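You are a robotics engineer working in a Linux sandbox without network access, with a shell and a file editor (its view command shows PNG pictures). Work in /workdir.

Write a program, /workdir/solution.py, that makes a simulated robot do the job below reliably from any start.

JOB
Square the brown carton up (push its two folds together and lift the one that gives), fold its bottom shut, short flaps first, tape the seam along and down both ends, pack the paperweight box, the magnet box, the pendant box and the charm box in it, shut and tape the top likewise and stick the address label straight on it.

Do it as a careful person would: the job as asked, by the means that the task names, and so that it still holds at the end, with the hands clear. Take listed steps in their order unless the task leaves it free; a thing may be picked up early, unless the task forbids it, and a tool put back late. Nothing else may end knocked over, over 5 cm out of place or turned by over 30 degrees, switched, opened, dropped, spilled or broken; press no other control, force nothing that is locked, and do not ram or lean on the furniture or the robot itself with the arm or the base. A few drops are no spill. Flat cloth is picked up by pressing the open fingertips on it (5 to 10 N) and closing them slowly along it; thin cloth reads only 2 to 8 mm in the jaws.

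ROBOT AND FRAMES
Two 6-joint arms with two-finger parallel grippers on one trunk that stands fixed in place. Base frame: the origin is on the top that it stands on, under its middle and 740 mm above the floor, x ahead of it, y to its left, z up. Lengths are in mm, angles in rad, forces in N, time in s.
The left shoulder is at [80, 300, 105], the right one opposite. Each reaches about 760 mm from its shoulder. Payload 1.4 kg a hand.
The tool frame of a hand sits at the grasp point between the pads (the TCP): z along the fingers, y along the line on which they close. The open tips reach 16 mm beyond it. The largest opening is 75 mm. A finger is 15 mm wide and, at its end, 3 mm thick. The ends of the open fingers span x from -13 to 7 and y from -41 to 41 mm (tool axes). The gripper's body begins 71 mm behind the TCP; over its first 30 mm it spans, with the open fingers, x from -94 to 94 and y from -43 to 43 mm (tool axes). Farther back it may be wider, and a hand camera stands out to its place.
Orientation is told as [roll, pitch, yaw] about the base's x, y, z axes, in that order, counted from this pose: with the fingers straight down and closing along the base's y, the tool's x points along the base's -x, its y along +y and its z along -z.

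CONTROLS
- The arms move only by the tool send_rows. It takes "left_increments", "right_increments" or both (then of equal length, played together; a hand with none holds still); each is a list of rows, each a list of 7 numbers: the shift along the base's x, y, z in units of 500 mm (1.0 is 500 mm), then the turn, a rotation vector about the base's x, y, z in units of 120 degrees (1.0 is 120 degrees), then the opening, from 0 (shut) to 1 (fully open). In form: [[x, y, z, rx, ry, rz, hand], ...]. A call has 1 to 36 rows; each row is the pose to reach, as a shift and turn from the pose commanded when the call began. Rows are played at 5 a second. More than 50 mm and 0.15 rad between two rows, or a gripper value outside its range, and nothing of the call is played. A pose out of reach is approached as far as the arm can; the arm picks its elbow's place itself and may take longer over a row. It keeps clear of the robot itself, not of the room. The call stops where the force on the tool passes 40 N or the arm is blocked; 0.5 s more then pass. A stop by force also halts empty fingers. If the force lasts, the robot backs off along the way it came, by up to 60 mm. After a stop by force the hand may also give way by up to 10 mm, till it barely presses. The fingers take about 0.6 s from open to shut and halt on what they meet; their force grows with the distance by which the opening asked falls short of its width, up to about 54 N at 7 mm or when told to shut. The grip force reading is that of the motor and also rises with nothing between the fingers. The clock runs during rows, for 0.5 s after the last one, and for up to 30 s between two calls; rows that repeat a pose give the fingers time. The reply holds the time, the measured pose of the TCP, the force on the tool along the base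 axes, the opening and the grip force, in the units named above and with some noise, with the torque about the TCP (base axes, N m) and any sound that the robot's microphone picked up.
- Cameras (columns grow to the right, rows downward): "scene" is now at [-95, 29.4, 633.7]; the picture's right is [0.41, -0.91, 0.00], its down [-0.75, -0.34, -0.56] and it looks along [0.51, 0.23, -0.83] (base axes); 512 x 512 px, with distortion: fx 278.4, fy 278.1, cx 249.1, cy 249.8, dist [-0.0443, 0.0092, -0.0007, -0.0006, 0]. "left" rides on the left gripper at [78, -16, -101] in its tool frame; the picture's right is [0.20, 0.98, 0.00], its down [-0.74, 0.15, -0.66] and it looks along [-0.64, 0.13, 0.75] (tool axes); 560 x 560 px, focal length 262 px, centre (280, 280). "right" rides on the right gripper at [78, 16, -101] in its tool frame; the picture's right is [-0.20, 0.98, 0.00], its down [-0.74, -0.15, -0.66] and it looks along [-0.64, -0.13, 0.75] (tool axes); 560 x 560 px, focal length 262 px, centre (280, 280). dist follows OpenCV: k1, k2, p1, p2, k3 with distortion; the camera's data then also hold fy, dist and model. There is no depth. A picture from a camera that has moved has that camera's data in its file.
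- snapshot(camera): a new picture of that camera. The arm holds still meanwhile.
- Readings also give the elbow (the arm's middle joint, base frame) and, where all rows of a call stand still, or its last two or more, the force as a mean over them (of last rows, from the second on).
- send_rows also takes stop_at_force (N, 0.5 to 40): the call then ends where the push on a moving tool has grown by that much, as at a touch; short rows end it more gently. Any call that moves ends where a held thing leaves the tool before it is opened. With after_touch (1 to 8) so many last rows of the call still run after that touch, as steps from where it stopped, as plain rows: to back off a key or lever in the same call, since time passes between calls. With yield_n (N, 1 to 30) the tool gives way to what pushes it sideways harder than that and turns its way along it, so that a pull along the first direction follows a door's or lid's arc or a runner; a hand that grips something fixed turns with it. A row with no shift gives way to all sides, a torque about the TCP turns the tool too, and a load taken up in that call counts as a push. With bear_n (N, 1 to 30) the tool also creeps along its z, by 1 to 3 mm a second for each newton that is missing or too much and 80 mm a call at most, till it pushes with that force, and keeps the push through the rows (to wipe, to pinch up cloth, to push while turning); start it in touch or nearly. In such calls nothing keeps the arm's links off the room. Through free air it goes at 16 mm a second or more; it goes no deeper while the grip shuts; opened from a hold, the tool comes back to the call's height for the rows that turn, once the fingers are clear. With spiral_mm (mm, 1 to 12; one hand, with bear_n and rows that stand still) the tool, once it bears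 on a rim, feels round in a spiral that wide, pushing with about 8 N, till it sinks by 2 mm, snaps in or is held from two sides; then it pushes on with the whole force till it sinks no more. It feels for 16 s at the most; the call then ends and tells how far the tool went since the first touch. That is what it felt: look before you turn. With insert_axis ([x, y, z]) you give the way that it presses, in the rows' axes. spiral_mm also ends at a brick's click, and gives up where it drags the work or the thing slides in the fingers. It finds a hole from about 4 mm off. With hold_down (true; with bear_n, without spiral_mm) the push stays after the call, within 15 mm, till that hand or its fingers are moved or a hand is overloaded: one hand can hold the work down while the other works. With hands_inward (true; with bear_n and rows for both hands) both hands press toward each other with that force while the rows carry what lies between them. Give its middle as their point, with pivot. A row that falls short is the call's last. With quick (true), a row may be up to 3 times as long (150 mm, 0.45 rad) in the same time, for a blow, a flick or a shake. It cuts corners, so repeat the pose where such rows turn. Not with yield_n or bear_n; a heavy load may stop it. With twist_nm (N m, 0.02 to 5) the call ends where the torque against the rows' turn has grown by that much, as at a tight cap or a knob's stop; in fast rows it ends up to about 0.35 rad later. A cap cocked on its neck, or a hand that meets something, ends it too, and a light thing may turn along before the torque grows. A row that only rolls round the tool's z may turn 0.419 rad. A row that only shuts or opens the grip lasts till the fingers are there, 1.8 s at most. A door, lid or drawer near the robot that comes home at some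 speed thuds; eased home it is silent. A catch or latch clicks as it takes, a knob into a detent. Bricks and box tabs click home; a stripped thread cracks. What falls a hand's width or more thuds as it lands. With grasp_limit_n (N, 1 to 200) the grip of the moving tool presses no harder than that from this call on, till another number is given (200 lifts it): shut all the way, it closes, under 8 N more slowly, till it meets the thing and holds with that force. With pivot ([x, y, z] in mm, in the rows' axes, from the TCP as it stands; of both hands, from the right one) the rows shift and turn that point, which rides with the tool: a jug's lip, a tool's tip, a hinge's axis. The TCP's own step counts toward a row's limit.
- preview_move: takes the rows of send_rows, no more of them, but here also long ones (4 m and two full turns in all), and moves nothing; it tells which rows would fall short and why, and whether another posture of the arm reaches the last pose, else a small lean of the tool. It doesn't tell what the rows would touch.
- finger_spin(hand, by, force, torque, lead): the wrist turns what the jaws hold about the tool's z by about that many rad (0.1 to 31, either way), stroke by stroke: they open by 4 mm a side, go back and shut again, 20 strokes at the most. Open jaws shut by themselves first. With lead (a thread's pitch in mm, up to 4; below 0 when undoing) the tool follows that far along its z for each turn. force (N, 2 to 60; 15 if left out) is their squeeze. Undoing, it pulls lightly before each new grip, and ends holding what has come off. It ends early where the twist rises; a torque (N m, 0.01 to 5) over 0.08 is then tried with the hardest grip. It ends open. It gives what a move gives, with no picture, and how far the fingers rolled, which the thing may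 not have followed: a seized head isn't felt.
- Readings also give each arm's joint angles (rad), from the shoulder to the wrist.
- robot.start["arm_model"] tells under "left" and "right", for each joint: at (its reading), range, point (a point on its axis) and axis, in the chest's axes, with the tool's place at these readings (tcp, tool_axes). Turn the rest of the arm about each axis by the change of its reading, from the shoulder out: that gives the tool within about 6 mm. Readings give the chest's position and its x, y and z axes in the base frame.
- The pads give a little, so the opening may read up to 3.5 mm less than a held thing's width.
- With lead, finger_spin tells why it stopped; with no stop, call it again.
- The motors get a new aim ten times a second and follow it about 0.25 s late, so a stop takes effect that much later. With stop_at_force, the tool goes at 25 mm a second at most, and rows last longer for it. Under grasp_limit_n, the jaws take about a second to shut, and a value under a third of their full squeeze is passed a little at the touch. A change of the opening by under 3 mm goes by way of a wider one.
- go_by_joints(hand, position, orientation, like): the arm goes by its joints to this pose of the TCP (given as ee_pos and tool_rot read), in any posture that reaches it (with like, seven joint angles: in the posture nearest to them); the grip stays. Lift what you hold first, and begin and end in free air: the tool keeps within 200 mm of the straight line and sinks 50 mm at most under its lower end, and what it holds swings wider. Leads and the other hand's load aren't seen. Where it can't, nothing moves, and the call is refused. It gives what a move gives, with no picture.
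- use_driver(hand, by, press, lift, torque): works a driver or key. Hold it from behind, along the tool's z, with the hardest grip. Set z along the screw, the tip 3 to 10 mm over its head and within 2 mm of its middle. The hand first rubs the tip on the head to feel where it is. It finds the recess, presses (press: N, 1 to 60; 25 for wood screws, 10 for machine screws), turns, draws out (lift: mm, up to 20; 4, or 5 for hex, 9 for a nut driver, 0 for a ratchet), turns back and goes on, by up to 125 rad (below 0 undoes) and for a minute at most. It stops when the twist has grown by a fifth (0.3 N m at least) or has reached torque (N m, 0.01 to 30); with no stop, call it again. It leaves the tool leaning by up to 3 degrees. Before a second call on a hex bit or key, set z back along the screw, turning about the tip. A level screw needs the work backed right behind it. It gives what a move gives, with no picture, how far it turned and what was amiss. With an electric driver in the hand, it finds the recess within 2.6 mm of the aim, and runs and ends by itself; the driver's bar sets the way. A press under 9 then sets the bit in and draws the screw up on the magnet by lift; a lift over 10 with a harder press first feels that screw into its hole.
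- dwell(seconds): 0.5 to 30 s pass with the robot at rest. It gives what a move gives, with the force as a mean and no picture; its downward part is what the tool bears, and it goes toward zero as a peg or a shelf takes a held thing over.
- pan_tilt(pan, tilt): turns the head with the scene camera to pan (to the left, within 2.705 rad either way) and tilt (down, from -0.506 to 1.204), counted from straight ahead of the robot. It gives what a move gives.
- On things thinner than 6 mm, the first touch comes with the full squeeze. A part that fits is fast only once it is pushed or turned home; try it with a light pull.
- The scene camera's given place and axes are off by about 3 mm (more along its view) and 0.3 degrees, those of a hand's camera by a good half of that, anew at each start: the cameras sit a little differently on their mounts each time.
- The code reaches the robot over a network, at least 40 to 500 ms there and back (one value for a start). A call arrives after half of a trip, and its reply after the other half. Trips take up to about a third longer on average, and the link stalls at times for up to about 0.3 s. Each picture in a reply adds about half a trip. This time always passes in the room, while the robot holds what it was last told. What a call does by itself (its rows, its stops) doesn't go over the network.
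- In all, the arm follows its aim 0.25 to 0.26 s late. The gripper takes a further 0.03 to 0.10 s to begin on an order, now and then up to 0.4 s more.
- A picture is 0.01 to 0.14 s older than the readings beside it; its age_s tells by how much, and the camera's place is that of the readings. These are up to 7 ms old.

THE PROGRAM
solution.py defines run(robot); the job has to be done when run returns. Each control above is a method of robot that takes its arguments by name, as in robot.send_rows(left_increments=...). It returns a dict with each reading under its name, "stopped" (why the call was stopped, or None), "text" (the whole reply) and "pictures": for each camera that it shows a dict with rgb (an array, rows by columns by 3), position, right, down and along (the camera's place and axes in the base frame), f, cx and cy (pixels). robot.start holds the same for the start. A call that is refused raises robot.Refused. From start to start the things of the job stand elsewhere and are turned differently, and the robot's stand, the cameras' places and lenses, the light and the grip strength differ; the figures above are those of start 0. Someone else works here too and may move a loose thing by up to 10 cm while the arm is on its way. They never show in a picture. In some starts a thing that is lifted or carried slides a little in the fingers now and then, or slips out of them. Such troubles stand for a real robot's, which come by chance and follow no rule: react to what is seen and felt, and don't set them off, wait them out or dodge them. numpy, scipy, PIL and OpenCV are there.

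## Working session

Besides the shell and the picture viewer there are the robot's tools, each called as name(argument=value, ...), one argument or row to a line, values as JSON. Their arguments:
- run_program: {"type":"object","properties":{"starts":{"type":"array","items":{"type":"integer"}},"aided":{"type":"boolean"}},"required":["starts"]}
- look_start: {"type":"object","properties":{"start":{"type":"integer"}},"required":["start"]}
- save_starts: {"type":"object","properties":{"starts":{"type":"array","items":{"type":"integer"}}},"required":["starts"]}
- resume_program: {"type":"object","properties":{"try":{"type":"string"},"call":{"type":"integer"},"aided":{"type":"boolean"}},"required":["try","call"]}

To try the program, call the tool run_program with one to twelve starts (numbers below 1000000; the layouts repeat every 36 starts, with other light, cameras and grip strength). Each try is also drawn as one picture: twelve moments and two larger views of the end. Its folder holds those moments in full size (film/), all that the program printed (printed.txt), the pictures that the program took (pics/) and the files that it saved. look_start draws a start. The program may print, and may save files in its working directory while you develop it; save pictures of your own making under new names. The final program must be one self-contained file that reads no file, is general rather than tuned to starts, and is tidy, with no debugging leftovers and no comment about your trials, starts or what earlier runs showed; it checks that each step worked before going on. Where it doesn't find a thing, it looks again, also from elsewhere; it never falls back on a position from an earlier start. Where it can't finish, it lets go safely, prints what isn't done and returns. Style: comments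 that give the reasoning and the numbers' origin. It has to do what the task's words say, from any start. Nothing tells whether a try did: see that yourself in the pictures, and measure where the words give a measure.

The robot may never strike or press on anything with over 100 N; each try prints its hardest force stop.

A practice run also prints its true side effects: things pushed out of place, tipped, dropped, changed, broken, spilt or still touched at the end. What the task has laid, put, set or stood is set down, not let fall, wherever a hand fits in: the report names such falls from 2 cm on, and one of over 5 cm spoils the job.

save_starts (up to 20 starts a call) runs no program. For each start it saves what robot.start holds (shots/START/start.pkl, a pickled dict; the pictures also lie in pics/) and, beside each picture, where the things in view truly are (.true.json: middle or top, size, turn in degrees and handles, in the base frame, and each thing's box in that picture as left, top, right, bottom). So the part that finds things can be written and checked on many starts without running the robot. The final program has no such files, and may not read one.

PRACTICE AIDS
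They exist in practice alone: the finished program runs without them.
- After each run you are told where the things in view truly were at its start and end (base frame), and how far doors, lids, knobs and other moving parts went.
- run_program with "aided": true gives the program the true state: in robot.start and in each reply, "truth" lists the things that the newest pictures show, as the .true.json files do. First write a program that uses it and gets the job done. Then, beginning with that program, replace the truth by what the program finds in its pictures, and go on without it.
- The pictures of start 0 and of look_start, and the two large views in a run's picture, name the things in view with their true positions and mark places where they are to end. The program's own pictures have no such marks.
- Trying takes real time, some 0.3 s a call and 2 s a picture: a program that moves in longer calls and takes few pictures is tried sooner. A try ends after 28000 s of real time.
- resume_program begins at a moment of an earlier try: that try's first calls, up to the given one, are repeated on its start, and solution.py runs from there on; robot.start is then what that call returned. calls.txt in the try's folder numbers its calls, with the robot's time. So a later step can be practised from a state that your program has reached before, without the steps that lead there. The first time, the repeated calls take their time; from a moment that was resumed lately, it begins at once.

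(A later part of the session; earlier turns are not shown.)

```bash
cd /workdir; cat src/d_bench.py src/e_carton.py
```

```text
# ---------------------------------------------------------------- the bench

PARK = {h: Aim((330, SIDE[h] * 420, 230), down(SIDE[h] * .4, .6)) for h in HANDS}       # out of the head's view of the work
FEET = [Block(NOMINAL_BASE[h], 0, 92, 200, 20) for h in HANDS] + [Block((0, 0), 0, 104, 104, 20)]


class Bench:
    """The robot, and where the things on the table were last seen."""

    def __init__(self, robot):
        self.arms = Arms(robot)
        self.eyes = Eyes(self.arms)
        self.pose, self.home = {}, {}       # home: where a thing that was moved out of its place belongs
        self.form = 'flat'                  # of the carton
        self.table = 600, -1000, 1000       # its front, right and left edge
        self.packed = []
        self.carrying = None                # hand, thing, and the aim at which it was picked up

    def kind(self, name):
        return KINDS[self.form if name == 'carton' else name]

    def note(self, name, pose):
        self.pose[name] = np.array(pose, float)
        self.arms.blocks[name] = Block.around(self.kind(name).bulk(pose), pose[2])

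    def forget(self, name):
        self.pose.pop(name, None)
        self.arms.blocks.pop(name, None)

    def room(self, block, but):
        """The gap between a block and the nearest foot or other thing."""
        others = FEET + [b for name, b in self.arms.blocks.items() if name != but]
        return min(b.gaps(block.floor()).min() for b in others)

    def look(self, camera, toward):
        if camera == 'scene':
            self.eyes.turn_head(.75 * np.sign(toward[1]) * (abs(toward[1]) > 330))
        return self.eyes.look(camera)

    def match(self, name, pictures, guess):
        """Fits a thing to pictures. Things that stand on it, or could be taken for it, are left out."""
        kind = self.kind(name)
        unclear = {'card': ('board', 'gun', *GOODS), 'wood': ('carton', *GOODS), 'red': ('magnet box',),
                   'magnet box': ('gun',)}.get(kind.colour, ())
        others = [part for n in unclear if n in self.pose for part in self.kind(n).bulk(self.pose[n])]
        return fit(pictures, kind.colour, kind.shape, guess, kind.steps, others, kind.cells)

    def hunt(self, name, pictures, least):
        """Whether these pictures show a thing anywhere on the table; its pose is noted."""
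        kind, (front, right, left) = self.kind(name), self.table
        known = self.pose.get(name, np.zeros(3))
        origin = np.r_[0, 0, 0, known[3:]]
        parts = kind.shape(origin)
        layers = [(kind.colour, parts, [])] + [('dark', feeder_shape(origin), parts)] * (name == 'label')
        top = np.vstack(parts)[:, 2].max()
        for guess in search(pictures, top if top < 100 else top / 2, layers, (0, front + 60, right - 30, left + 30)):
            turns = range(4 if top > 100 else 1)        # a tall thing's outline on a level says little about its heading
            pose, overlap = max((self.match(name, pictures, np.r_[guess + k * np.pi / 4 * UP, known[3:]]) for k in turns),
                                key=lambda match: match[1])
            if overlap > least:
                pose[2] = known[2] + wrap(pose[2] - known[2], kind.symmetry)
                self.note(name, pose)
                return True
        return False

    def find(self, name, pictures=()):
        """Searches for a thing: in these pictures, then with the free hands elsewhere and through their cameras."""
        chance = np.random.default_rng(2)
        for attempt in range(4):
            if pictures and self.hunt(name, pictures, self.kind(name).least - .04 * attempt):
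                return
            check(attempt < 3, f'the {name} is not to be seen')
            pictures = []
            for h in HANDS:
                if self.carrying and self.carrying[0] == h:
                    continue
                target = at(self.pose[name]) if name in self.pose and attempt < 2 else vec(250, SIDE[h] * 250 * attempt, 0)
                try:
                    for _, aim in self.eyes.viewpoints(h, target, attempt, chance) if attempt else ():
                        self.arms.travel(**{h: aim})
                        pictures.append(self.eyes.look(h))
                    self.arms.travel(**{h: PARK[h]})
                except Trouble:
                    pass
            pictures += self.eyes.look_round()

    def see(self, name, *cameras):
        """The pose of a thing, from a new look with the head and these hands."""
        pictures = [self.look(c, self.pose[name]) for c in ('scene', *cameras)]
        pose, overlap = self.match(name, pictures, self.pose[name])
        if overlap > self.kind(name).least:
            self.note(name, pose)
        else:
            self.find(name, pictures)
        return self.pose[name]

    def box(self):
        """The middle of the standing carton's top, its heading, and unit vectors along and across its seam."""
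        x, y, a = self.pose['carton'][:3]
        return vec(x, y, BODY if self.form == 'upright' else ON_FLAPS), a, heading(a), heading(a + np.pi / 2)

    def expect_flaps(self, long, short):
        self.note('carton', np.r_[self.pose['carton'][:3], long * DEG, long * DEG, short * DEG])

    def work_y(self):
        """The carton is worked on a little right of the middle, which suits the left hand's taping, but 140 mm
        (its half diagonal and a margin) from the things on either side."""
        spans = [(b.floor()[:, 1].min(), b.floor()[:, 1].max()) for n, b in self.arms.blocks.items() if n != 'carton']
        right = max([-400] + [high for low, high in spans if low + high < 0])
        left = min([400] + [low for low, high in spans if low + high > 0])
        return float(np.clip(-30, right + 140, left - 140))


def get_bearings(bench):
    """Finds the things, then uses them as landmarks to learn where the cameras and the fingertips truly are."""
    arms, eyes = bench.arms, bench.eyes
    rest = {h: arms.joints(h) for h in HANDS}
    arms.blocks['unknown'] = Block((300, 0), 0, 440, 1700, 80)
    pictures = eyes.look_round()
    arms.move(**{h: arms.aim[h].but(50 * UP) for h in HANDS})
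    arms.travel(**PARK)
    pictures += eyes.look_round()
    bench.table = table_edges(pictures)
    for name in ('gun', 'label', *GOODS, 'board', 'carton'):
        bench.find(name, pictures)
    if slot_side(pictures, bench.pose['carton']) < 0:
        bench.note('carton', bench.pose['carton'] + vec(0, 0, np.pi))
    for h in HANDS:
        pictures += eyes.tour(h, [at(bench.pose['board'], z=40), at(bench.pose['gun'], 37, 8, 45)])
        arms.travel(**{h: PARK[h]})
    check(eyes.adjust(pictures, rest) < 1.5, 'the pictures do not agree with the readings of the arms')
    del arms.blocks['unknown']
    for name in ('gun', 'label', *GOODS, 'board', 'carton'):
        pose, overlap = bench.match(name, pictures[:6], bench.pose[name])
        bench.note(name, pose)


# ---------------------------------------------------------------- sliding flat things

def drag(arms, fingertips, way, z, force):
    """Slides a flat thing of height z through a list of poses. fingertips(pose) gives the aims that press on it."""
    def stage(pose, height=z, push=0):
        return {h: a.but(height * UP, push=-push * UP) for h, a in fingertips(pose).items()}

    arms.travel(**stage(way[0], z + 75))
    arms.settle(LEVEL, **stage(way[0], z + 55))
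    arms.follow(stage(way[0]), stage(way[0], push=force / 2), speed=80)
    check(all(arms.point(h)[2] < z + 12 for h in fingertips(way[0])), 'a finger has landed on something else')
    arms.follow(*(stage(pose, push=force) for pose in way), speed=90)
    goal = stage(way[-1], push=force)
    for _ in range(2):          # the drag bends the arms back by 10 to 20 mm
        arms.move(**{h: arms.aim[h].but((a.p - arms.point(h)) * LEVEL) for h, a in goal.items()}, speed=80)
    arms.move(**{h: a.but(p=arms.point(h), push=0 * X) for h, a in goal.items()})
    arms.move(**stage(way[-1], z + 75))


def slide_board(bench, goal):
    """With goods on it, the board is pressed by the shut fingers in the gap between them, and may turn as it likes.
    Empty, it is pressed by the open fingers, which also turn it."""
    arms = bench.arms
    for attempt in range(4):
        goods = [name for name in GOODS if name in bench.pose]
        for name in goods:
            bench.see(name)
        start = bench.see('board').copy()
        end = np.r_[goal[:2], start[2] if goods else goal[2]]
        if norm(start[:2] - end[:2]) < 18 and abs(start[2] - end[2]) < 10 * DEG:
            return
        check(attempt < 3, 'the board does not slide')

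        def fingertips(pose, x, y, k):
            return {'right': Aim(at(pose, x, y), down(pose[2] + k * np.pi / 2), 0 if goods else 75)}

        def cost(spot):
            aim = fingertips(start, *spot)['right']
            finger = np.array([(*aim.but(30 * UP).p - back * aim.R[:, 0], 0) for back in (0, 20)])     # it flares backward
            gap = min([30] + [arms.blocks[name].gaps(finger).min() for name in goods])
            return 10 * (30 - gap) ** 2 + norm(spot[:2]) ** 2 / 2 + arms.crowding(
                *({'right': fingertips(p, *spot)['right'].but(8 * UP)} for p in (start, end)), touching=('board', *GOODS))

        spot = min(((x, y, k) for x in range(-12, 13, 6) for y in range(-12, 13, 6) for k in range(4)), key=cost)
        drag(arms, lambda pose: fingertips(pose, *spot), [start, end], 8, 14)       # at 4 N only the fingers slide
        bench.note('board', end)
        for name in goods:
            bench.note(name, bench.pose[name] + (end - start) * LEVEL)


def fold_tips(pose):
    """Fingertips on the table 14 mm outside the flat carton's folds, leaning in. The left jaws, one above the
    other, are 7 mm open to catch the fold that gives."""
    a = pose[2]
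    return {'left': Aim(at(pose, FLAT / 2 + 14, 0, 3), down(a + 285 * DEG, 45 * DEG, a + 195 * DEG), 7),
            'right': Aim(at(pose, -FLAT / 2 - 14, 0, 2), down(a - 115 * DEG, 42 * DEG, a - 25 * DEG), 0)}


def lay_flat_carton(bench):
    """Slides the flat carton in front of the robot, with the fold that gives on the left."""
    arms = bench.arms

    def tightness(pose, *size):
        return 10 * max(20 - bench.room(Block(pose, pose[2], *size, 11), 'carton'), 0) ** 2

    goal = min((vec(x, y, np.pi / 2) for x in (285, 305) for y in range(-260, 141, 20)),
               key=lambda p: tightness(p, FLAT, OPEN) + arms.crowding(fold_tips(p), touching=('carton',)) + abs(p[1] + 40) + p[0])
    for attempt in range(9):
        start = bench.see('carton').copy()
        to_turn = wrap(goal[2] - start[2])
        if norm(start[:2] - goal[:2]) < 20 and abs(to_turn) < 6 * DEG:
            return
        check(attempt < 8, 'the flat carton does not slide into place')
        end = np.r_[goal[:2], start[2] + np.clip(to_turn, -45 * DEG, 45 * DEG)]
        if abs(to_turn) > 25 * DEG:         # it is turned where its corners have room to swing
            end[:2] = min(((x, y) for x in (285, 305, 325) for y in range(-260, 141, 20)), key=lambda p: norm(p - goal[:2]) + sum(
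                tightness(vec(*p, a), FLAT, OPEN) for a in np.linspace(start[2], start[2] + to_turn, 7)))
        far = norm(end[:2] - start[:2]) > 120       # then it first comes away from its neighbours
        way = [start, np.r_[(start[:2] + end[:2]) / 2, start[2] + (end[2] - start[2]) * (0 if far else .5)], end]

        def fingertip(hand, pose, x, y, yaw):
            p = at(pose, x, y)
            return Aim(p, down(bearing(hand, p) + yaw, .25, bearing(hand, p)), 0)

        def stages(**spots):
            return [{h: fingertip(h, pose, *spot).but(11 * UP) for h, spot in spots.items()} for pose in way]

        spots = [(x, y, yaw) for x in (-130, -65, 0, 65, 130) for y in (-90, 0, 90) for yaw in (-1.2, 0, 1.2)]
        own = {h: {spot: arms.crowding(*stages(**{h: spot}), touching=('carton',), alone=True) for spot in spots} for h in HANDS}
        pairs = sorted(((l, r) for l in spots for r in spots if norm(vec(*l[:2]) - r[:2]) > 180),
                       key=lambda p: own['left'][p[0]] + own['right'][p[1]] + norm(np.add(*p)[:2]) + 20 * abs(np.array(p)[:, 2]).sum())
        pair = min(pairs[:60], key=lambda p: arms.crowding(*stages(left=p[0], right=p[1]), touching=('carton',)) // 30)
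        drag(arms, lambda pose: {h: fingertip(h, pose, *spot) for h, spot in zip(HANDS, pair)}, way, 10, 8)
        bench.note('carton', end)


# ---------------------------------------------------------------- squaring the carton up

def open_carton(bench):
    """Pushes the folds together and lifts the left one, till the short walls stand upright."""
    arms, pose = bench.arms, bench.pose['carton']
    tips, u = fold_tips(pose), heading(pose[2])
    arms.travel(**{h: a.but(60 * UP) for h, a in tips.items()})
    extra = arms.settle(LEVEL, **{h: a.but(20 * UP) for h, a in tips.items()})
    arms.move(**{h: a.but(extra[h], push=-2 * UP) for h, a in tips.items()}, speed=80)
    left, right = (tips[h].but(p=arms.point(h)) for h in HANDS)
    check(max(left.p[2], right.p[2]) < 9, 'a finger has landed on the carton')

    # The right finger, 2 mm over the table, slides the carton till its other fold is between the left jaws.
    arms.move(left=left.but(push=-2 * UP), right=right.but(7 * UP))
    arms.move(right=right.but(10 * u + 4 * UP), speed=40)
    arms.move(right=right.but(50 * u + (6 + right.p[2] - arms.point('right')[2]) * UP), speed=50)
    arms.move(right=right.but(p=vec(*arms.point('right')[:2], right.p[2]), push=2 * u - 3 * UP))
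    left, right = (tips[h].but(p=arms.point(h)) for h in HANDS)
    shut = norm(left.p - right.p)
    check(abs(shut - FLAT - 8) < 14, 'the folds are not between the fingers')
    drift = max(bench.work_y() - 40 - (right.p + LONG / 2 * u)[1], 0) * Y        # into the left hand's easy reach

    def stage(angle, force, lift):
        shift = drift * np.clip((angle - 30) / 60, 0, 1)
        fold = left.p + 140 * ((np.cos(angle * DEG) - 1) * u + np.sin(angle * DEG) * UP) + lift * UP
        push = force * unit(fold - right.p)
        return {'left': left.but(p=fold + shift, push=-push), 'right': right.but(shift, push=push - UP)}

    def closed_by():
        return shut - norm(arms.point('left') - arms.point('right'))

    arms.follow(stage(0, 10, 0))
    for force in (12, 16, 20, 24):      # the creases give at about 15 N
        arms.follow(stage(0, force, 25), speed=100)
        if closed_by() > 8:
            break
    arms.follow(stage(30, 14, 4), speed=100)
    check(closed_by() > 12, 'the fold does not give')
    arms.follow(stage(50, 10, 4), stage(70, 8, 4), stage(90, 6, 4), speed=90)
    check(abs(norm(arms.point('left') - arms.point('right')) - np.hypot(LONG, SHORT)) < 40, 'the fold has slipped away')
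    bench.form = 'tube'
    bench.note('carton', np.r_[(right.p + drift + (LONG / 2 + 12) * u)[:2], pose[2], np.pi / 2])


def corner_aim(pose, angle, push=0 * X, deep=7):
    """The left jaws astride the open carton's upper left corner, with its short walls at an angle in degrees."""
    toward = pose[2] + 195 * DEG
    R = down(toward + np.pi / 2, np.interp(angle, (100, 137), (40, 25)) * DEG, toward)
    return Aim(at(pose, LONG / 2 - 3 + 142 * np.cos(angle * DEG), 0, 2 + 142 * np.sin(angle * DEG)) + deep * R[:, 2], R, 30, push)


def set_creases(bench):
    """Card springs back, so the walls are bent on to 137 degrees, from where they come to rest about square."""
    arms, pose = bench.arms, bench.pose['carton']
    u = heading(pose[2])
    arms.move(left=corner_aim(pose, 100, -5 * UP - 2 * u, 10), speed=60)
    right = arms.aim['right'].but(push=0 * X)
    arms.move(right=[right.but(-15 * u + 10 * UP), right.but(-45 * u + 60 * UP), right.but(-130 * u + 110 * UP)])
    arms.move(left=[corner_aim(pose, angle, -4 * UP - 1.5 * u) for angle in (112, 124, 137)], speed=60, rest=1)
    arms.move(left=[corner_aim(pose, 115, deep=0), corner_aim(pose, 95, deep=-20), corner_aim(pose, 95, deep=-80)], speed=70)
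    bench.note('carton', pose - vec(*25 * u[:2], 0, 0))


def square_up(bench):
    lay_flat_carton(bench)
    open_carton(bench)
    set_creases(bench)
    check(abs(bench.see('carton')[3] - np.pi / 2) < 22 * DEG, 'the carton has not stayed open')


# ---------------------------------------------------------------- turning the carton over

def tumble(bench, start, ends, half, angle, bias=0.):
    """Clamps the carton by its left and right wall, half mm from its middle, turns it by an angle about the line
    between the hands, and sets it down at the most convenient of the ends, which it returns. The start and the ends
    give the point between the hands and the heading across that line. One hand turns the carton with two open
    fingertips; the other's shut tip is a pivot. With the left hand higher by bias, the squeeze keeps the creases open."""
    arms = bench.arms

    def aim_at(hand, place, roll, slant):
        """The aim and the direction in which it presses."""
        point, a, turned = place
        e, n, s = heading(a), heading(a + np.pi / 2), SIDE[hand]
        inward = -s * unit(2 * half * n + bias * turn(turned * n) @ UP)
        if roll is None:
            return Aim(point - half * inward, down(a, slant[0], a - s * slant[1]), 0), inward
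        R = turn((roll + turned) * n) @ frame(-s * n * np.cos(slant) + e * np.sin(slant), e)
        return Aim(point - (half + 7.5 * abs(np.sin(slant))) * inward, R, 40), inward

    def plan(hand, roll, places):
        """The hand's aims and their cost. A turning hand may slant anew at each place, about its two tips."""
        def cost(k, slant):
            aim, inward = aim_at(hand, places[k], roll, slant)
            return arms.crowding({hand: aim.but(-25 * inward * (k in (0, 8)))}, touching=('carton',), alone=True)

        slants = [vec(lean, to) * DEG for lean in (55, 45) for to in (75, 55)] if roll is None else vec(9, -4, 22, -17, 35, -30) * DEG
        costs = np.array([[cost(k, slant) + 3 * i for i, slant in enumerate(slants)] for k in range(9)])
        best = [costs.sum(0).argmin()] * 9 if roll is None else costs.argmin(1)
        return [aim_at(hand, place, roll, slants[i]) for place, i in zip(places, best)], costs[range(9), best].sum()

    options = []
    for end, (active, passive) in ((end, hands) for end in ends for hands in (HANDS, HANDS[::-1])):
        # High enough for the corners, 160 mm out, to clear the table; the turning hand points away from its foot.
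        middle = vec(335, end[0][1], 175), SIDE[active] * 14 * DEG
        places = [(*start, 0), (start[0] + 25 * UP, start[1], 0), *((*middle, t) for t in np.linspace(0, angle, 5)),
                  (end[0] + 25 * UP, end[1], angle), (*end, angle)]
        pivot, pivot_cost = plan(passive, None, places)
        for roll in np.arange(15, 226, 15) * DEG:
            if 10 * DEG < roll + angle < 230 * DEG:
                turning, cost = plan(active, roll, places)
                options.append((cost + pivot_cost, {active: turning, passive: pivot}, end, (active, round(roll / DEG), round(cost), round(pivot_cost), int(end[0][1]))))  #DEV
    _, ways, end = min(options, key=lambda option: option[0])[:3]
    print('tumble', [o[3] for o in sorted(options, key=lambda o: o[0])[:5]])  #DEV

    def stage(k, force=0., out=0., rise=0.):
        return {h: way[k][0].but(rise * UP - out * way[k][1], push=force * way[k][1] + .5 * UP * (0 < k < 8))
                for h, way in ways.items()}

    def spread():
        return norm(arms.point('left') - arms.point('right')) - norm(stage(0)['left'].p - stage(0)['right'].p)

    arms.travel(**stage(0, out=28))
    arms.settle(**stage(0, out=14))
    arms.follow(stage(0, 2), speed=60)
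    out = np.clip(spread() / 2, -6, 6)
    arms.follow(stage(0, 7, out))
    squeezed = spread()
    check(abs(squeezed) < 16, 'the carton is not between the hands')
    arms.follow(*(stage(k, 7, out) for k in range(1, 8)), speed=110)
    held = abs(spread() - squeezed) < 14
    arms.follow(stage(8, 7, out, -3), speed=50, rest=1)
    arms.follow(stage(8, 0, out), stage(8, 0, 32, 12), speed=80)
    arms.move(**{h: a.back(50).but(40 * UP) for h, a in stage(8, 0, 32, 12).items()})
    check(held, 'the carton has slipped from the hands')
    return end[0]


def stand_on_top_flaps(bench):
    """Turns the open carton so that its bottom flaps, which lie away from the robot, point up. It is held 30 mm
    above its middle, for the hands to clear the table."""
    x, y, a, slope = bench.pose['carton']
    z = 104
    over = z - (SHORT + CARD) / 2
    ends = [(vec(305 - over, bench.work_y() + dy, OPEN / 2), 0) for dy in (0, -20)]
    end = tumble(bench, (at((x, y, a), z / np.tan(slope), 0, z), a - np.pi / 2), ends, (LONG + CARD) / 2, -np.pi / 2, 10)
    bench.form = 'upturned'
    bench.note('carton', (end[0] + over, end[1], np.pi / 2, 0, 0, 0))
    bench.see('carton')


def turn_upright(bench):
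    """Turns the carton from its top flaps onto its taped bottom. It is held just above the flaps' hinges."""
    bench.see('carton')
    top, a, _, _ = bench.box()
    z = 98
    ends = [(vec(310, bench.work_y() + dy, ON_FLAPS - z), 0) for dy in (0, 35)]
    end = tumble(bench, (top * LEVEL + z * UP, a), ends, (SHORT + CARD) / 2, np.pi)
    bench.form = 'upright'
    bench.note('carton', (*end[:2], 0, 0, 0, 0))
    bench.see('carton')


def swing(bench, goal):
    """Pinches a standing long flap and slides the carton to a pose. The hand keeps its lean, or it would tilt it."""
    arms = bench.arms
    for attempt in range(3):
        start = bench.pose['carton'][:3].copy()
        if norm(start[:2] - goal[:2]) < 18 and abs(start[2] - goal[2]) < 5 * DEG:
            return
        check(attempt < 2 or norm((start - goal) * vec(1, 1, 200)) < 45, 'the carton does not turn into place')
        height = bench.box()[0][2] + 42

        def way(side, flip, lean, gap=0):
            return [Aim(at(pose, 0, side * SHORT / 2, height), down(pose[2] + flip, lean), gap)
                    for pose in np.linspace(start, goal, 5)]

        options = [(h, side, flip, lean * DEG) for h in HANDS for side in (1, -1) for flip in (0, np.pi) for lean in (0, 15, 30, 45)]
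        hand, *grip = min(options, key=lambda o: 50 * o[3] + arms.crowding(
            *({o[0]: aim} for aim in way(*o[1:])[::2] + [a.back(65) for a in way(*o[1:], 60)[::4]]), touching=('carton',), alone=True))
        other = HANDS[hand == 'left']
        arms.travel(**{other: PARK[other], hand: way(*grip, 60)[0].back(65)})
        arms.move(**{hand: way(*grip, 60)[0]}, speed=100)
        arms.grip(hand, 0)
        pinched = arms.gap(hand) > .8
        if pinched:
            arms.move(**{hand: way(*grip)[1:]})
            arms.settle(LEVEL, **{hand: way(*grip)[-1]})
            bench.note('carton', np.r_[goal, bench.pose['carton'][3:]])
        arms.grip(hand, 40)
        arms.move(**{hand: arms.aim[hand].back(65)})
        bench.see('carton')


# ---------------------------------------------------------------- folding the flaps

def flap_aim(hand, hinge, out, angle, radius, inward, forward, along, force, off):
    """A shut fingertip on the outer face of a flap that is folded by an angle; out is the flap's outward side.
    The fingers lean inward and along the hinge, away from the arm (all in degrees)."""
    t = np.cross(UP, out)
    t *= np.sign(t @ heading(bearing(hand, hinge - 90 * out) + SIDE[hand] * 25 * DEG))
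    face = np.cos(angle * DEG) * out + np.sin(angle * DEG) * UP
    p = hinge + radius * (np.cos(angle * DEG) * UP - np.sin(angle * DEG) * out) + (4 + off) * face + along * t
    return Aim(p, frame(-UP - out * np.tan(inward * DEG) + t * np.tan(forward * DEG), -t), 0, -force * face)


def short_flaps(bench, pose, angles, force=0., off=0.):
    """Both hands on the short flaps, each at its angle. The tips move 36 mm toward the robot, so that the
    grippers' bodies, which stand out to the far side, fit between the long flaps."""
    return {h: flap_aim(h, at(pose, SIDE[h] * LONG / 2, 0, bench.box()[0][2] - 5), SIDE[h] * heading(pose[2]), angle,
                        np.interp(angle, (0, 90, 150), (55, 50, 45)), np.interp(angle, (0, 90, 130, 172), (35, 24, 20, -9)), 0,
                        -np.interp(angle, (0, 70), (15, 36)), force, off)
            for h, angle in zip(HANDS, np.broadcast_to(angles, 2))}


def fold_short_flaps(bench):
    """A crease springs back by about 40 %, and the long flaps jam on short ones that stand over 10 degrees open.
    So the short flaps are pushed far down into the carton, the last bit one at a time for the wrists to pass.
    Goods under the left flap stop it at about 120 degrees."""
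    arms, pose = bench.arms, bench.pose['carton']
    arms.travel(**short_flaps(bench, pose, 0, off=24))
    arms.follow(*(short_flaps(bench, pose, angle, force) for angle, force in
                  ((0, 0), (20, 2), (45, 2.5), (70, 2.5), (90, 2.5), (110, 2.5), (130, 3))), speed=70)
    depth = {}
    for h in HANDS[bool(bench.packed):]:
        arms.move(**{h: [short_flaps(bench, pose, angle, 3)[h] for angle in (145, 160, 172)]}, speed=70, rest=1)
        depth[h] = bench.box()[0][2] - 5 - arms.point(h)[2]
        arms.move(**{h: [short_flaps(bench, pose, angle, 3 * (angle < 140))[h] for angle in (150, 130)]}, speed=90)
    arms.follow(*(short_flaps(bench, pose, angle) for angle in (100, 70)), short_flaps(bench, pose, 30, off=30), speed=90)
    arms.move(**{h: arms.aim[h].but(50 * UP + SIDE[h] * 50 * Y) for h in HANDS})
    bench.expect_flaps(0, 85)
    check(min(depth.values()) > 25, 'a short flap has not gone down')
    check(bench.see('carton')[5] > 55 * DEG, 'the short flaps stand open')


def fold_long_flaps(bench):
    """The creases need 7 N to come flat, and then rest about half open."""
    arms = bench.arms
    top, a, e, n = bench.box()

    def aim(hand, angle, force=0., off=0.):
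        return flap_aim(hand, top - 2 * UP + SIDE[hand] * SHORT / 2 * n, SIDE[hand] * n, angle, 52,
                        np.interp(angle, (0, 90), (52, 43)), 10 * (hand == 'right'), 0, force, off)

    def stroke(hand):
        return [aim(hand, *step) for step in ((0, 0), (20, 2), (45, 3), (70, 4.5), (92, 7))]

    if bench.packed:
        # The far short flap could not be overbent, so the left jaws go astride the left long flap: the inner finger
        # holds the short flap down while the right long flap closes over it, and the outer one backs the carton.
        astride = Aim(top + 62 * e + 48 * n - 9 * UP, down(a), 50, -2 * UP)
        above = astride.but(100 * UP + 22 * n, push=0 * X)
        arms.travel(left=above, right=aim('right', 0, off=25))
        arms.move(left=[above.but(-50 * UP - 6 * n), astride.but(10 * n), astride], speed=70)
        arms.move(right=stroke('right'), left=[astride, astride.but(push=-2 * UP - 1.5 * n)] + [astride], speed=70)
        arms.move(left=[above.but(-70 * UP - 7 * n), above])
        arms.travel(left=aim('left', 0, off=25))
        arms.move(left=stroke('left'), speed=70, rest=1)
    else:
        arms.travel(**{h: aim(h, 0, off=28) for h in HANDS})
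        arms.move(**{h: stroke(h) for h in HANDS}, speed=70, rest=1)
    heights = [arms.point(h)[2] - top[2] for h in HANDS]
    arms.move(**{h: [aim(h, 85), aim(h, 60), aim(h, 30, off=30), aim(h, 30, off=30).back(60)] for h in HANDS}, speed=90)
    bench.expect_flaps(47, 87)
    check(min(bench.see('carton')[3:5]) > 25 * DEG and max(heights) < 14, 'a long flap has not gone down')


def shut(bench):
    """Folds the upper end shut, short flaps first, and leaves the seam heading 15 degrees left of straight ahead,
    where the left arm reaches both its ends with the tape gun."""
    fold_short_flaps(bench)
    swing(bench, vec(295, bench.work_y(), 15 * DEG))
    fold_long_flaps(bench)
```

```bash
cd /workdir; cat src/f_tools.py src/g_run.py
```

```text
# ---------------------------------------------------------------- picking up and putting down

def pick_up(bench, hand, name, grip, widths):
    """Grips a thing from above at the aim grip(pose) and lifts it. It is looked at from close by at the last
    moment, since it may have been moved."""
    arms = bench.arms
    for _ in range(4):
        before = bench.pose[name].copy()
        aim = grip(before)
        arms.travel(**{hand: aim.but(100 * UP + 35 * aim.R[:, 0])})      # the camera looks to the tool's -x
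        if norm((bench.see(name, hand) - before) * vec(1, 1, 100)) < 25:
            break
    aim = grip(bench.pose[name])
    arms.travel(**{hand: aim.but(75 * UP)})
    extra = arms.settle(LEVEL, **{hand: aim.but(50 * UP)})[hand]
    arms.move(**{hand: aim.but(extra)}, speed=70)
    miss = aim.p - arms.point(hand)
    check(abs(miss[2]) < 12, f'a finger has landed on the {name}')
    arms.move(**{hand: aim.but(extra + miss)}, rest=1)
    arms.grip(hand, 0)
    check(widths[0] < arms.gap(hand) < widths[1], f'the {name} is not in the jaws')
    bench.carrying = hand, name, aim.but(gap=0)


def gun_grip(pose):
    """The handle is gripped at its front end, next to the gun's centre of weight, with the tool's x to the roller."""
    return Aim(at(pose, *GUN_GRIP[:2], 12), down(pose[2] + np.pi), 60)


def gun_in_tool(points, slip=np.zeros(4)):
    """Points of the gun in the tool frame; slip is its shift in the jaws and its turn about their closing line."""
    return (points - GUN_GRIP) * vec(1, -1, -1) @ turn(slip[3] * Y).T + slip[:3]


GUN_BALLS = np.array([(77 + 26 * np.cos(t), -26 + 26 * np.sin(t), 0, 33) for t in np.arange(8) * np.pi / 4]
                     + [(x, y, z, 16) for x, y in ((181, 32), (168, 5)) for z in (-12, 12)]
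                     + [(145, 10, 0, 30), (-30, 0, 0, 16), (-65, 0, 0, 16), (-100, 0, 0, 16)])


def take_gun(bench):
    arms = bench.arms
    pick_up(bench, 'left', 'gun', gun_grip, (13, 27))
    bench.gun_place = bench.pose['gun'].copy()
    bench.home.setdefault('gun', bench.gun_place)
    bench.forget('gun')
    arms.load['left'], arms.held['left'] = (4.5, vec(45, 0, 0)), GUN_BALLS
    arms.move(left=bench.carrying[2].but(110 * UP))


def gun_slip(bench):
    """How the gun sits in the jaws, from its red parts as the left hand's camera and the head's see them."""
    arms = bench.arms
    p, R = chain('left', arms.joints('left'))[:2]
    arms.held['left'] = GUN_BALLS[:0]
    pictures = [bench.look(camera, p) for camera in ('left', 'scene')]
    arms.held['left'] = GUN_BALLS
    slip, overlap = fit(pictures, 'red', lambda slip: [p + gun_in_tool(part, slip) @ R.T for part in GUN_RED],
                        np.zeros(4), (1, .3, 1, .012), cells=(4, 2))
    check(overlap > .5, 'the gun is not in the hand')
    return slip


def put_gun(bench, pose):
    arms, aim = bench.arms, gun_grip(pose).but(gap=0)
    slip = gun_slip(bench)
    aim = aim.but(R=aim.R @ turn(-slip[3] * Y), at=TIP + slip[:3])
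    arms.travel(left=aim.but(100 * UP))
    extra = arms.settle(LEVEL, left=aim.but(20 * UP))['left']
    arms.move(left=aim.but(extra - 2 * UP), speed=50)
    arms.load['left'], arms.held['left'], bench.carrying = None, GUN_BALLS[:0], None
    arms.move(left=aim.but(extra), rest=1)
    arms.grip('left', 60)
    bench.note('gun', pose)
    arms.move(left=aim.but(100 * UP, gap=60))
    bench.see('gun', 'left')


def make_room(bench):
    """The carton needs the middle of the table. The board is slid toward the right edge, and a gun that lies there
    is laid aside to the left; both go back at the end."""
    arms, (front, right, left) = bench.arms, bench.table
    if arms.blocks['board'].floor()[:, 1].max() > -300:
        bench.home.setdefault('board', bench.see('board').copy())
        slide_board(bench, vec(min(320, front - 70), max(right + 70, -450)))     # its middle stays 70 mm from the edges
    if arms.blocks['gun'].floor()[:, 1].min() < 200:
        def cost(pose):
            body = gun_shape(pose, [GUN_ROLL, slab((125, -35), 0, 58, 56, 2, 56)])       # the handle may overhang
            edge = (vec(front, left) - np.vstack(body)[:, :2].max(0)).min()
            room = min(bench.room(Block.around([part], pose[2]), 'gun') for part in gun_bulk(pose))
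            return 10 * max(18 - min(edge, room), 0) ** 2 + max(480 - pose[1], 0)

        places = sorted((vec(x, y, a * DEG) for x in range(200, 341, 20) for y in range(260, 521, 10) for a in (170, 180, 190, 200)), key=cost)
        place = min(places[:20], key=lambda pose: cost(pose) + arms.crowding({'left': gun_grip(pose)}, touching=('gun',)))
        take_gun(bench)
        put_gun(bench, place)


# ---------------------------------------------------------------- taping

def hold_shut(bench):
    """The right fingers land on the two half-open long flaps, and close in on the seam as they press them flat.
    They stand over the far half of the seam, turned to keep the arm off the gun's way."""
    arms = bench.arms
    top, a, e, n = bench.box()

    def aim(height, gap, yaw, force):
        return Aim(top + 60 * e + height * UP, down(a + yaw * DEG, 25 * DEG), gap, -force * UP, vec(7, 0, 16))

    arms.travel(right=aim(70, 75, 30, 0))
    extra = arms.settle(LEVEL, right=aim(58, 75, 30, 0))['right']
    arms.move(right=[aim(*step).but(extra) for step in ((35, 75, 30, 3), (15, 60, 40, 8), (0, 52, 50, 16))], speed=60, rest=1)
    check(abs(arms.point('right', arms.aim['right'].at)[2] - top[2]) < 11, 'the flaps are not held down')
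    bench.expect_flaps(90, 90)
    check(min(bench.see('carton')[3:5]) > 70 * DEG, 'a long flap stands open')
    return arms.aim['right']


def let_go_of_top(bench):
    aim, n = bench.arms.aim['right'].but(push=0 * X), bench.box()[3]
    bench.arms.move(right=[aim.but(30 * UP), aim.but(70 * UP - 130 * n)])


def roll_tape(bench):
    """Rolls the tape up the near wall, along the seam and down the far wall, and cuts it there. The roller's place
    is told along the seam and above the top; the gun's pitch is the angle of its handle over the seam's far end."""
    arms = bench.arms
    hold = hold_shut(bench)
    top, a, e, n = bench.box()
    roller, wall = gun_in_tool(GUN_ROLLER), (LONG + CARD) / 2 + ROLLER_RADIUS

    def gun(x, z, pitch, push=0 * X):
        return Aim(top + x * e + z * UP, frame(-n, -np.cos(pitch * DEG) * e - np.sin(pitch * DEG) * UP), 0, push, roller)

    def where():
        d = arms.point('left', roller) - top
        return d @ e, d[2]

    # The tape's loose end takes hold from 5 N on, and the roll is heard as it unwinds.
    arms.travel(left=gun(-wall - 35, 40, 95))
    roller = gun_in_tool(GUN_ROLLER, gun_slip(bench))
    arms.settle(left=gun(-wall - 24, -58, 100))
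    for force in (6.5, 8.5):
        arms.heard()
        arms.move(left=gun(-wall, -58, 100, force * e), right=hold.but(push=hold.push - .4 * force * e), speed=50, rest=2)
        near = where()[0]
        check(abs(near + wall) < 20, 'the roller has missed the near wall')
        arms.move(left=gun(near, -10, 100, force * e), speed=40)
        if 'rip' in arms.heard():
            break
        arms.move(left=[gun(near - 24, -10, 100), gun(near - 24, -58, 100)], right=hold, speed=80)
    else:
        raise Trouble('the tape does not take hold')

    # The roller climbs on against the wall till it comes over the edge; pushed down before, it would shove the carton.
    for z in range(0, 49, 8):
        arms.move(left=gun(near, z, 100, 4.5 * e + 2 * UP))
        if where()[0] > near + 22:
            break
    x, z = where()
    check(x > near + 15, 'the roller has not come over the edge')
    arms.move(left=gun(x + 3, min(z, 15), 100, e - 7 * UP), right=hold, speed=50)
    level = where()[1]
    check(level > -2, 'the roller is not on the top')
    arms.move(left=gun(near + 60, level, 92, e - 8 * UP), speed=40)

    # The tape now holds the flaps, and the right hand moves behind the roller.
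    let_go_of_top(bench)
    arms.move(left=[gun(-30, level, 70, e - 8 * UP), gun(48, level, 55, e - 8 * UP)], speed=60)
    hold = Aim(top - 55 * e - 25 * n, down(a + 75 * DEG, 30 * DEG), 30, -12 * UP)
    arms.move(right=[hold.but(50 * UP - 100 * n, push=0 * X), hold.but(30 * UP, push=0 * X)], by_joints=True)
    arms.move(right=hold, speed=60)
    arms.move(left=gun(98, level, 50, -8 * UP), speed=50)
    check('rip' in arms.heard(), 'no tape has come off along the seam')

    # Round the far edge in the air, then pressed to the wall from just under the edge on.
    arms.move(left=[gun(98, level + 10, 50), gun(wall + 14, level + 8, 45), gun(wall + 14, -12, 35), gun(wall + 14, -32, 33)], speed=60)
    z = where()[1]
    check(z < -12, 'the roller has not come round the far edge')
    arms.move(left=gun(wall - 2, z, 30, -7 * e), right=hold.but(push=-15 * UP + 3 * e), speed=50, rest=2)
    far = where()[0]
    arms.move(left=gun(far, -85, 28, -7 * e), speed=40)
    z = where()[1]

    # Raising the handle brings the blade onto the tape.
    for pitch in (42, 48, 54, 60, 66):
        arms.heard()
        arms.move(left=gun(far, z, pitch, -7 * e), speed=40)
        if 'snap' in arms.sounds:
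            break
    arms.move(left=gun(far, z, 45), right=hold)
    arms.heard()
    arms.move(left=[gun(far + 25, z, 45), gun(far + 25, 50, 60)])
    let_go_of_top(bench)
    check('rip' not in arms.heard(), 'the tape is not cut')


def tape(bench):
    take_gun(bench)
    roll_tape(bench)
    put_gun(bench, bench.gun_place)
    check(min(bench.see('carton')[3:5]) > 70 * DEG, 'the tape does not hold the flaps')


# ---------------------------------------------------------------- packing

GOOD_GRIP = 14      # mm of a good between the fingers: the hand's camera rests on a flap with the tips 42 mm up


def slot_aim(pose, side, x, y, z, gap=0):
    """The right hand in the carton, its jaws along the seam and its camera out over the long flap on one side."""
    return Aim(at(pose, x, side * y, z), down(pose[2] - side * np.pi / 2), gap)


def packing_pose(bench):
    """The heading at which the right wrist can turn to both sides of the carton, and both hands fold its short flaps."""
    return min((vec(x, bench.work_y(), a * DEG) for x in (280, 295) for a in range(50, 76, 5)), key=lambda pose: bench.arms.crowding(
        *({'right': slot_aim(pose, side, x, 40, z)} for side in (1, -1) for x, z in ((25, 40), (-42, 40), (0, 150))),
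        short_flaps(bench, pose, 0), short_flaps(bench, pose, (130, 172)), touching=('carton',), alone=True))


def pack_one(bench, name):
    """Two goods go along each long wall. The second pushes the first to the far end, which leaves the near end
    free for overbending its short flap."""
    arms = bench.arms
    side, (x0, x1) = 1 - 2 * (len(bench.packed) // 2), ((25, 25), (-42, -5))[len(bench.packed) % 2]

    def grips(pose):
        return [Aim(at(pose, z=48 - GOOD_GRIP) - 8 * heading(a), down(a), 75) for a in pose[2] + np.arange(4) * np.pi / 2]

    def grip(pose):
        return min(grips(pose), key=lambda aim: 10 * abs(reach('right', aim)[0][5]) + arms.crowding(
            {'right': aim}, {'right': aim.but(100 * UP + 35 * aim.R[:, 0])}, touching=(name, 'board')))

    pose = bench.see('carton')
    pick_up(bench, 'right', name, grip, (46, 60))
    bench.good_place = bench.pose[name]
    bench.forget(name)
    arms.held['right'] = np.array([(x - 8, y, 36 - GOOD_GRIP, 22) for x in (-13, 13) for y in (-13, 13)], float)
    arms.move(right=bench.carrying[2].but(90 * UP))
    arms.travel(right=slot_aim(pose, side, x0 / 2, 30, 225))
    arms.move(right=[slot_aim(pose, side, x0 / 2, 34, 160), slot_aim(pose, side, x0, 40, 110)], speed=100)
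    arms.move(right=[slot_aim(pose, side, x0, 46, 85), slot_aim(pose, side, x0, 46, 38), slot_aim(pose, side, x1, 46, 38)], speed=60, rest=1)
    check(arms.point('right')[2] < 62, f'the {name} does not go down into the carton')
    arms.grip('right', 62)
    arms.held['right'], bench.carrying = GUN_BALLS[:0], None
    bench.packed.append(name)
    arms.move(right=[slot_aim(pose, side, x1, 44, 90, 62), slot_aim(pose, side, x1 / 2, 38, 150, 50),
                     slot_aim(pose, side, 0, 30, 205, 50)], speed=100)


def pack(bench):
    if not bench.packed:
        swing(bench, packing_pose(bench))
    bench.arms.travel(left=PARK['left'])
    for name in GOODS:
        if name not in bench.packed:
            pack_one(bench, name)
    bench.arms.travel(right=PARK['right'])
    bench.see('carton')


# ---------------------------------------------------------------- the label

def label_grip(pose, side, z, pitch, gap, x=47, y=18):
    """The jaws, one above the other, reach 20 mm over a side of the label's free end, with their straight flank
    toward the rest of it. The fingers point down by pitch degrees."""
    along = np.cos(pitch * DEG) * heading(pose[2] + side * np.pi / 2) - np.sin(pitch * DEG) * UP
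    return Aim(at(pose, x, -side * y, z), frame(along, -heading(pose[2])), gap)


def stick_label(bench):
    arms = bench.arms
    bench.see('carton')
    top, a, e, n = bench.box()

    def on_carton(side, z, gap=0, x=45):
        return label_grip((*top[:2], a + np.pi * (side > 0)), side, top[2] + z, 3, gap, x, 15)

    def cost(side, pitch):
        grip = label_grip(bench.pose['label'], side, FEEDER_TOP + 2, pitch, 30)
        return pitch + arms.crowding(*({'left': aim} for aim in (grip, grip.but(-45 * grip.R[:, 0]), grip.but(100 * UP), on_carton(side, 22))),
                                     touching=('label', 'carton'), alone=True)

    side, pitch = min(((s, p) for s in (1, -1) for p in (22, 30, 38)), key=lambda option: cost(*option))
    grip = label_grip(bench.pose['label'], side, FEEDER_TOP + 2, pitch, 30, 92)
    arms.travel(right=PARK['right'], left=grip.back(30).but(60 * UP))
    pose = bench.see('label', 'left').copy()
    grip = label_grip(pose, side, FEEDER_TOP + 2, pitch, 30)
    extra = arms.settle(left=grip.but(45 * heading(pose[2])))['left']
    arms.settle(left=grip.but(extra * UP), speed=50)
    arms.grip('left', 0)
    arms.move(left=[arms.aim['left'].but(z * UP) for z in (25, 90, 140)], speed=50)
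    arms.held['left'] = np.array([(30, 0, 36, 40), (60, 0, 36, 50)], float)
    arms.travel(left=on_carton(side, 100))
    arms.settle(left=on_carton(side, 50))
    arms.move(left=arms.aim['left'].but(-29 * UP), speed=40)
    arms.held['left'] = GUN_BALLS[:0]

    def press(x):
        return Aim(top + side * x * e, down(a + np.pi / 2, 25 * DEG), 30, -7 * UP, vec(7, 0, 16))

    def lifted(x, z=18):
        return press(x).but(z * UP, push=0 * X)

    arms.travel(right=lifted(35, 50))
    arms.move(right=press(35), speed=50, rest=3)
    arms.grip('left', 14)
    arms.move(left=[on_carton(side, 22, 14, 85), on_carton(side, 100, 14, 85).back(20)], speed=40)
    for x0, x1 in ((35, 10), (10, -15), (-15, -40)):
        arms.move(right=[lifted(x0), lifted(x1), press(x1)], speed=70, rest=2)
    arms.move(right=[lifted(-40), lifted(-40, 70)])
    arms.travel(**PARK)


# ---------------------------------------------------------------- tidying up

def shove_carton(bench):
    """Pushes the finished carton along the table, till the places of the board and the gun are free again."""
    arms = bench.arms
    homes = [Block.around(KINDS[name].bulk(pose), pose[2]) for name, pose in bench.home.items()
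             if norm(pose[:2] - bench.pose[name][:2]) > 30]
    for attempt in range(3):
        pose = bench.see('carton').copy()

        def room(y):
            block = Block((pose[0], y), pose[2], LONG + CARD, SHORT + CARD, BODY)
            return min([bench.room(block, 'carton') + 15] + [home.gaps(block.floor()).min() for home in homes])

        if room(pose[1]) > 15:
            return
        shift = min(np.arange(-350., 351, 10), key=lambda d: abs(d) + 20 * max(35 - room(pose[1] + d), 0))
        hand, s = HANDS[int(shift > 0)], np.sign(shift)
        push = Aim(at(pose, 0, -s * (SHORT + CARD) / 2, 55), down(pose[2] + s * np.pi / 2, 35 * DEG), 75)
        away = -s * heading(pose[2] + np.pi / 2)
        arms.travel(**{HANDS[hand == 'left']: PARK[HANDS[hand == 'left']], hand: push.but(25 * away + 70 * UP)})
        arms.move(**{hand: [push.but(20 * away), push]}, speed=80)
        arms.settle(LEVEL, **{hand: push.but(shift * Y)})
        arms.move(**{hand: [push.but(shift * Y + 20 * away), push.but(shift * Y + 40 * away + 90 * UP)]})
        bench.note('carton', pose + shift * np.eye(6)[1])


def tidy_up(bench):
    shove_carton(bench)
    if 'board' in bench.home:
        slide_board(bench, bench.home['board'])
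    for _ in range(3):
        if norm((bench.see('gun') - bench.home['gun']) * vec(1, 1, 100)) > 25:
            take_gun(bench)
            put_gun(bench, bench.home['gun'])
    bench.arms.travel(**PARK)


# ---------------------------------------------------------------- the job

STEPS = [('finding the things', get_bearings),
         ('making room', make_room),
         ('squaring the carton up', square_up),
         ('standing it bottom up', stand_on_top_flaps),
         ('folding the bottom shut', shut),
         ('taping the bottom', tape),
         ('turning the carton upright', turn_upright),
         ('packing the goods', pack),
         ('folding the top shut', shut),
         ('taping the top', tape),
         ('sticking the label on', stick_label),
         ('putting the board and the gun back', tidy_up)]
```

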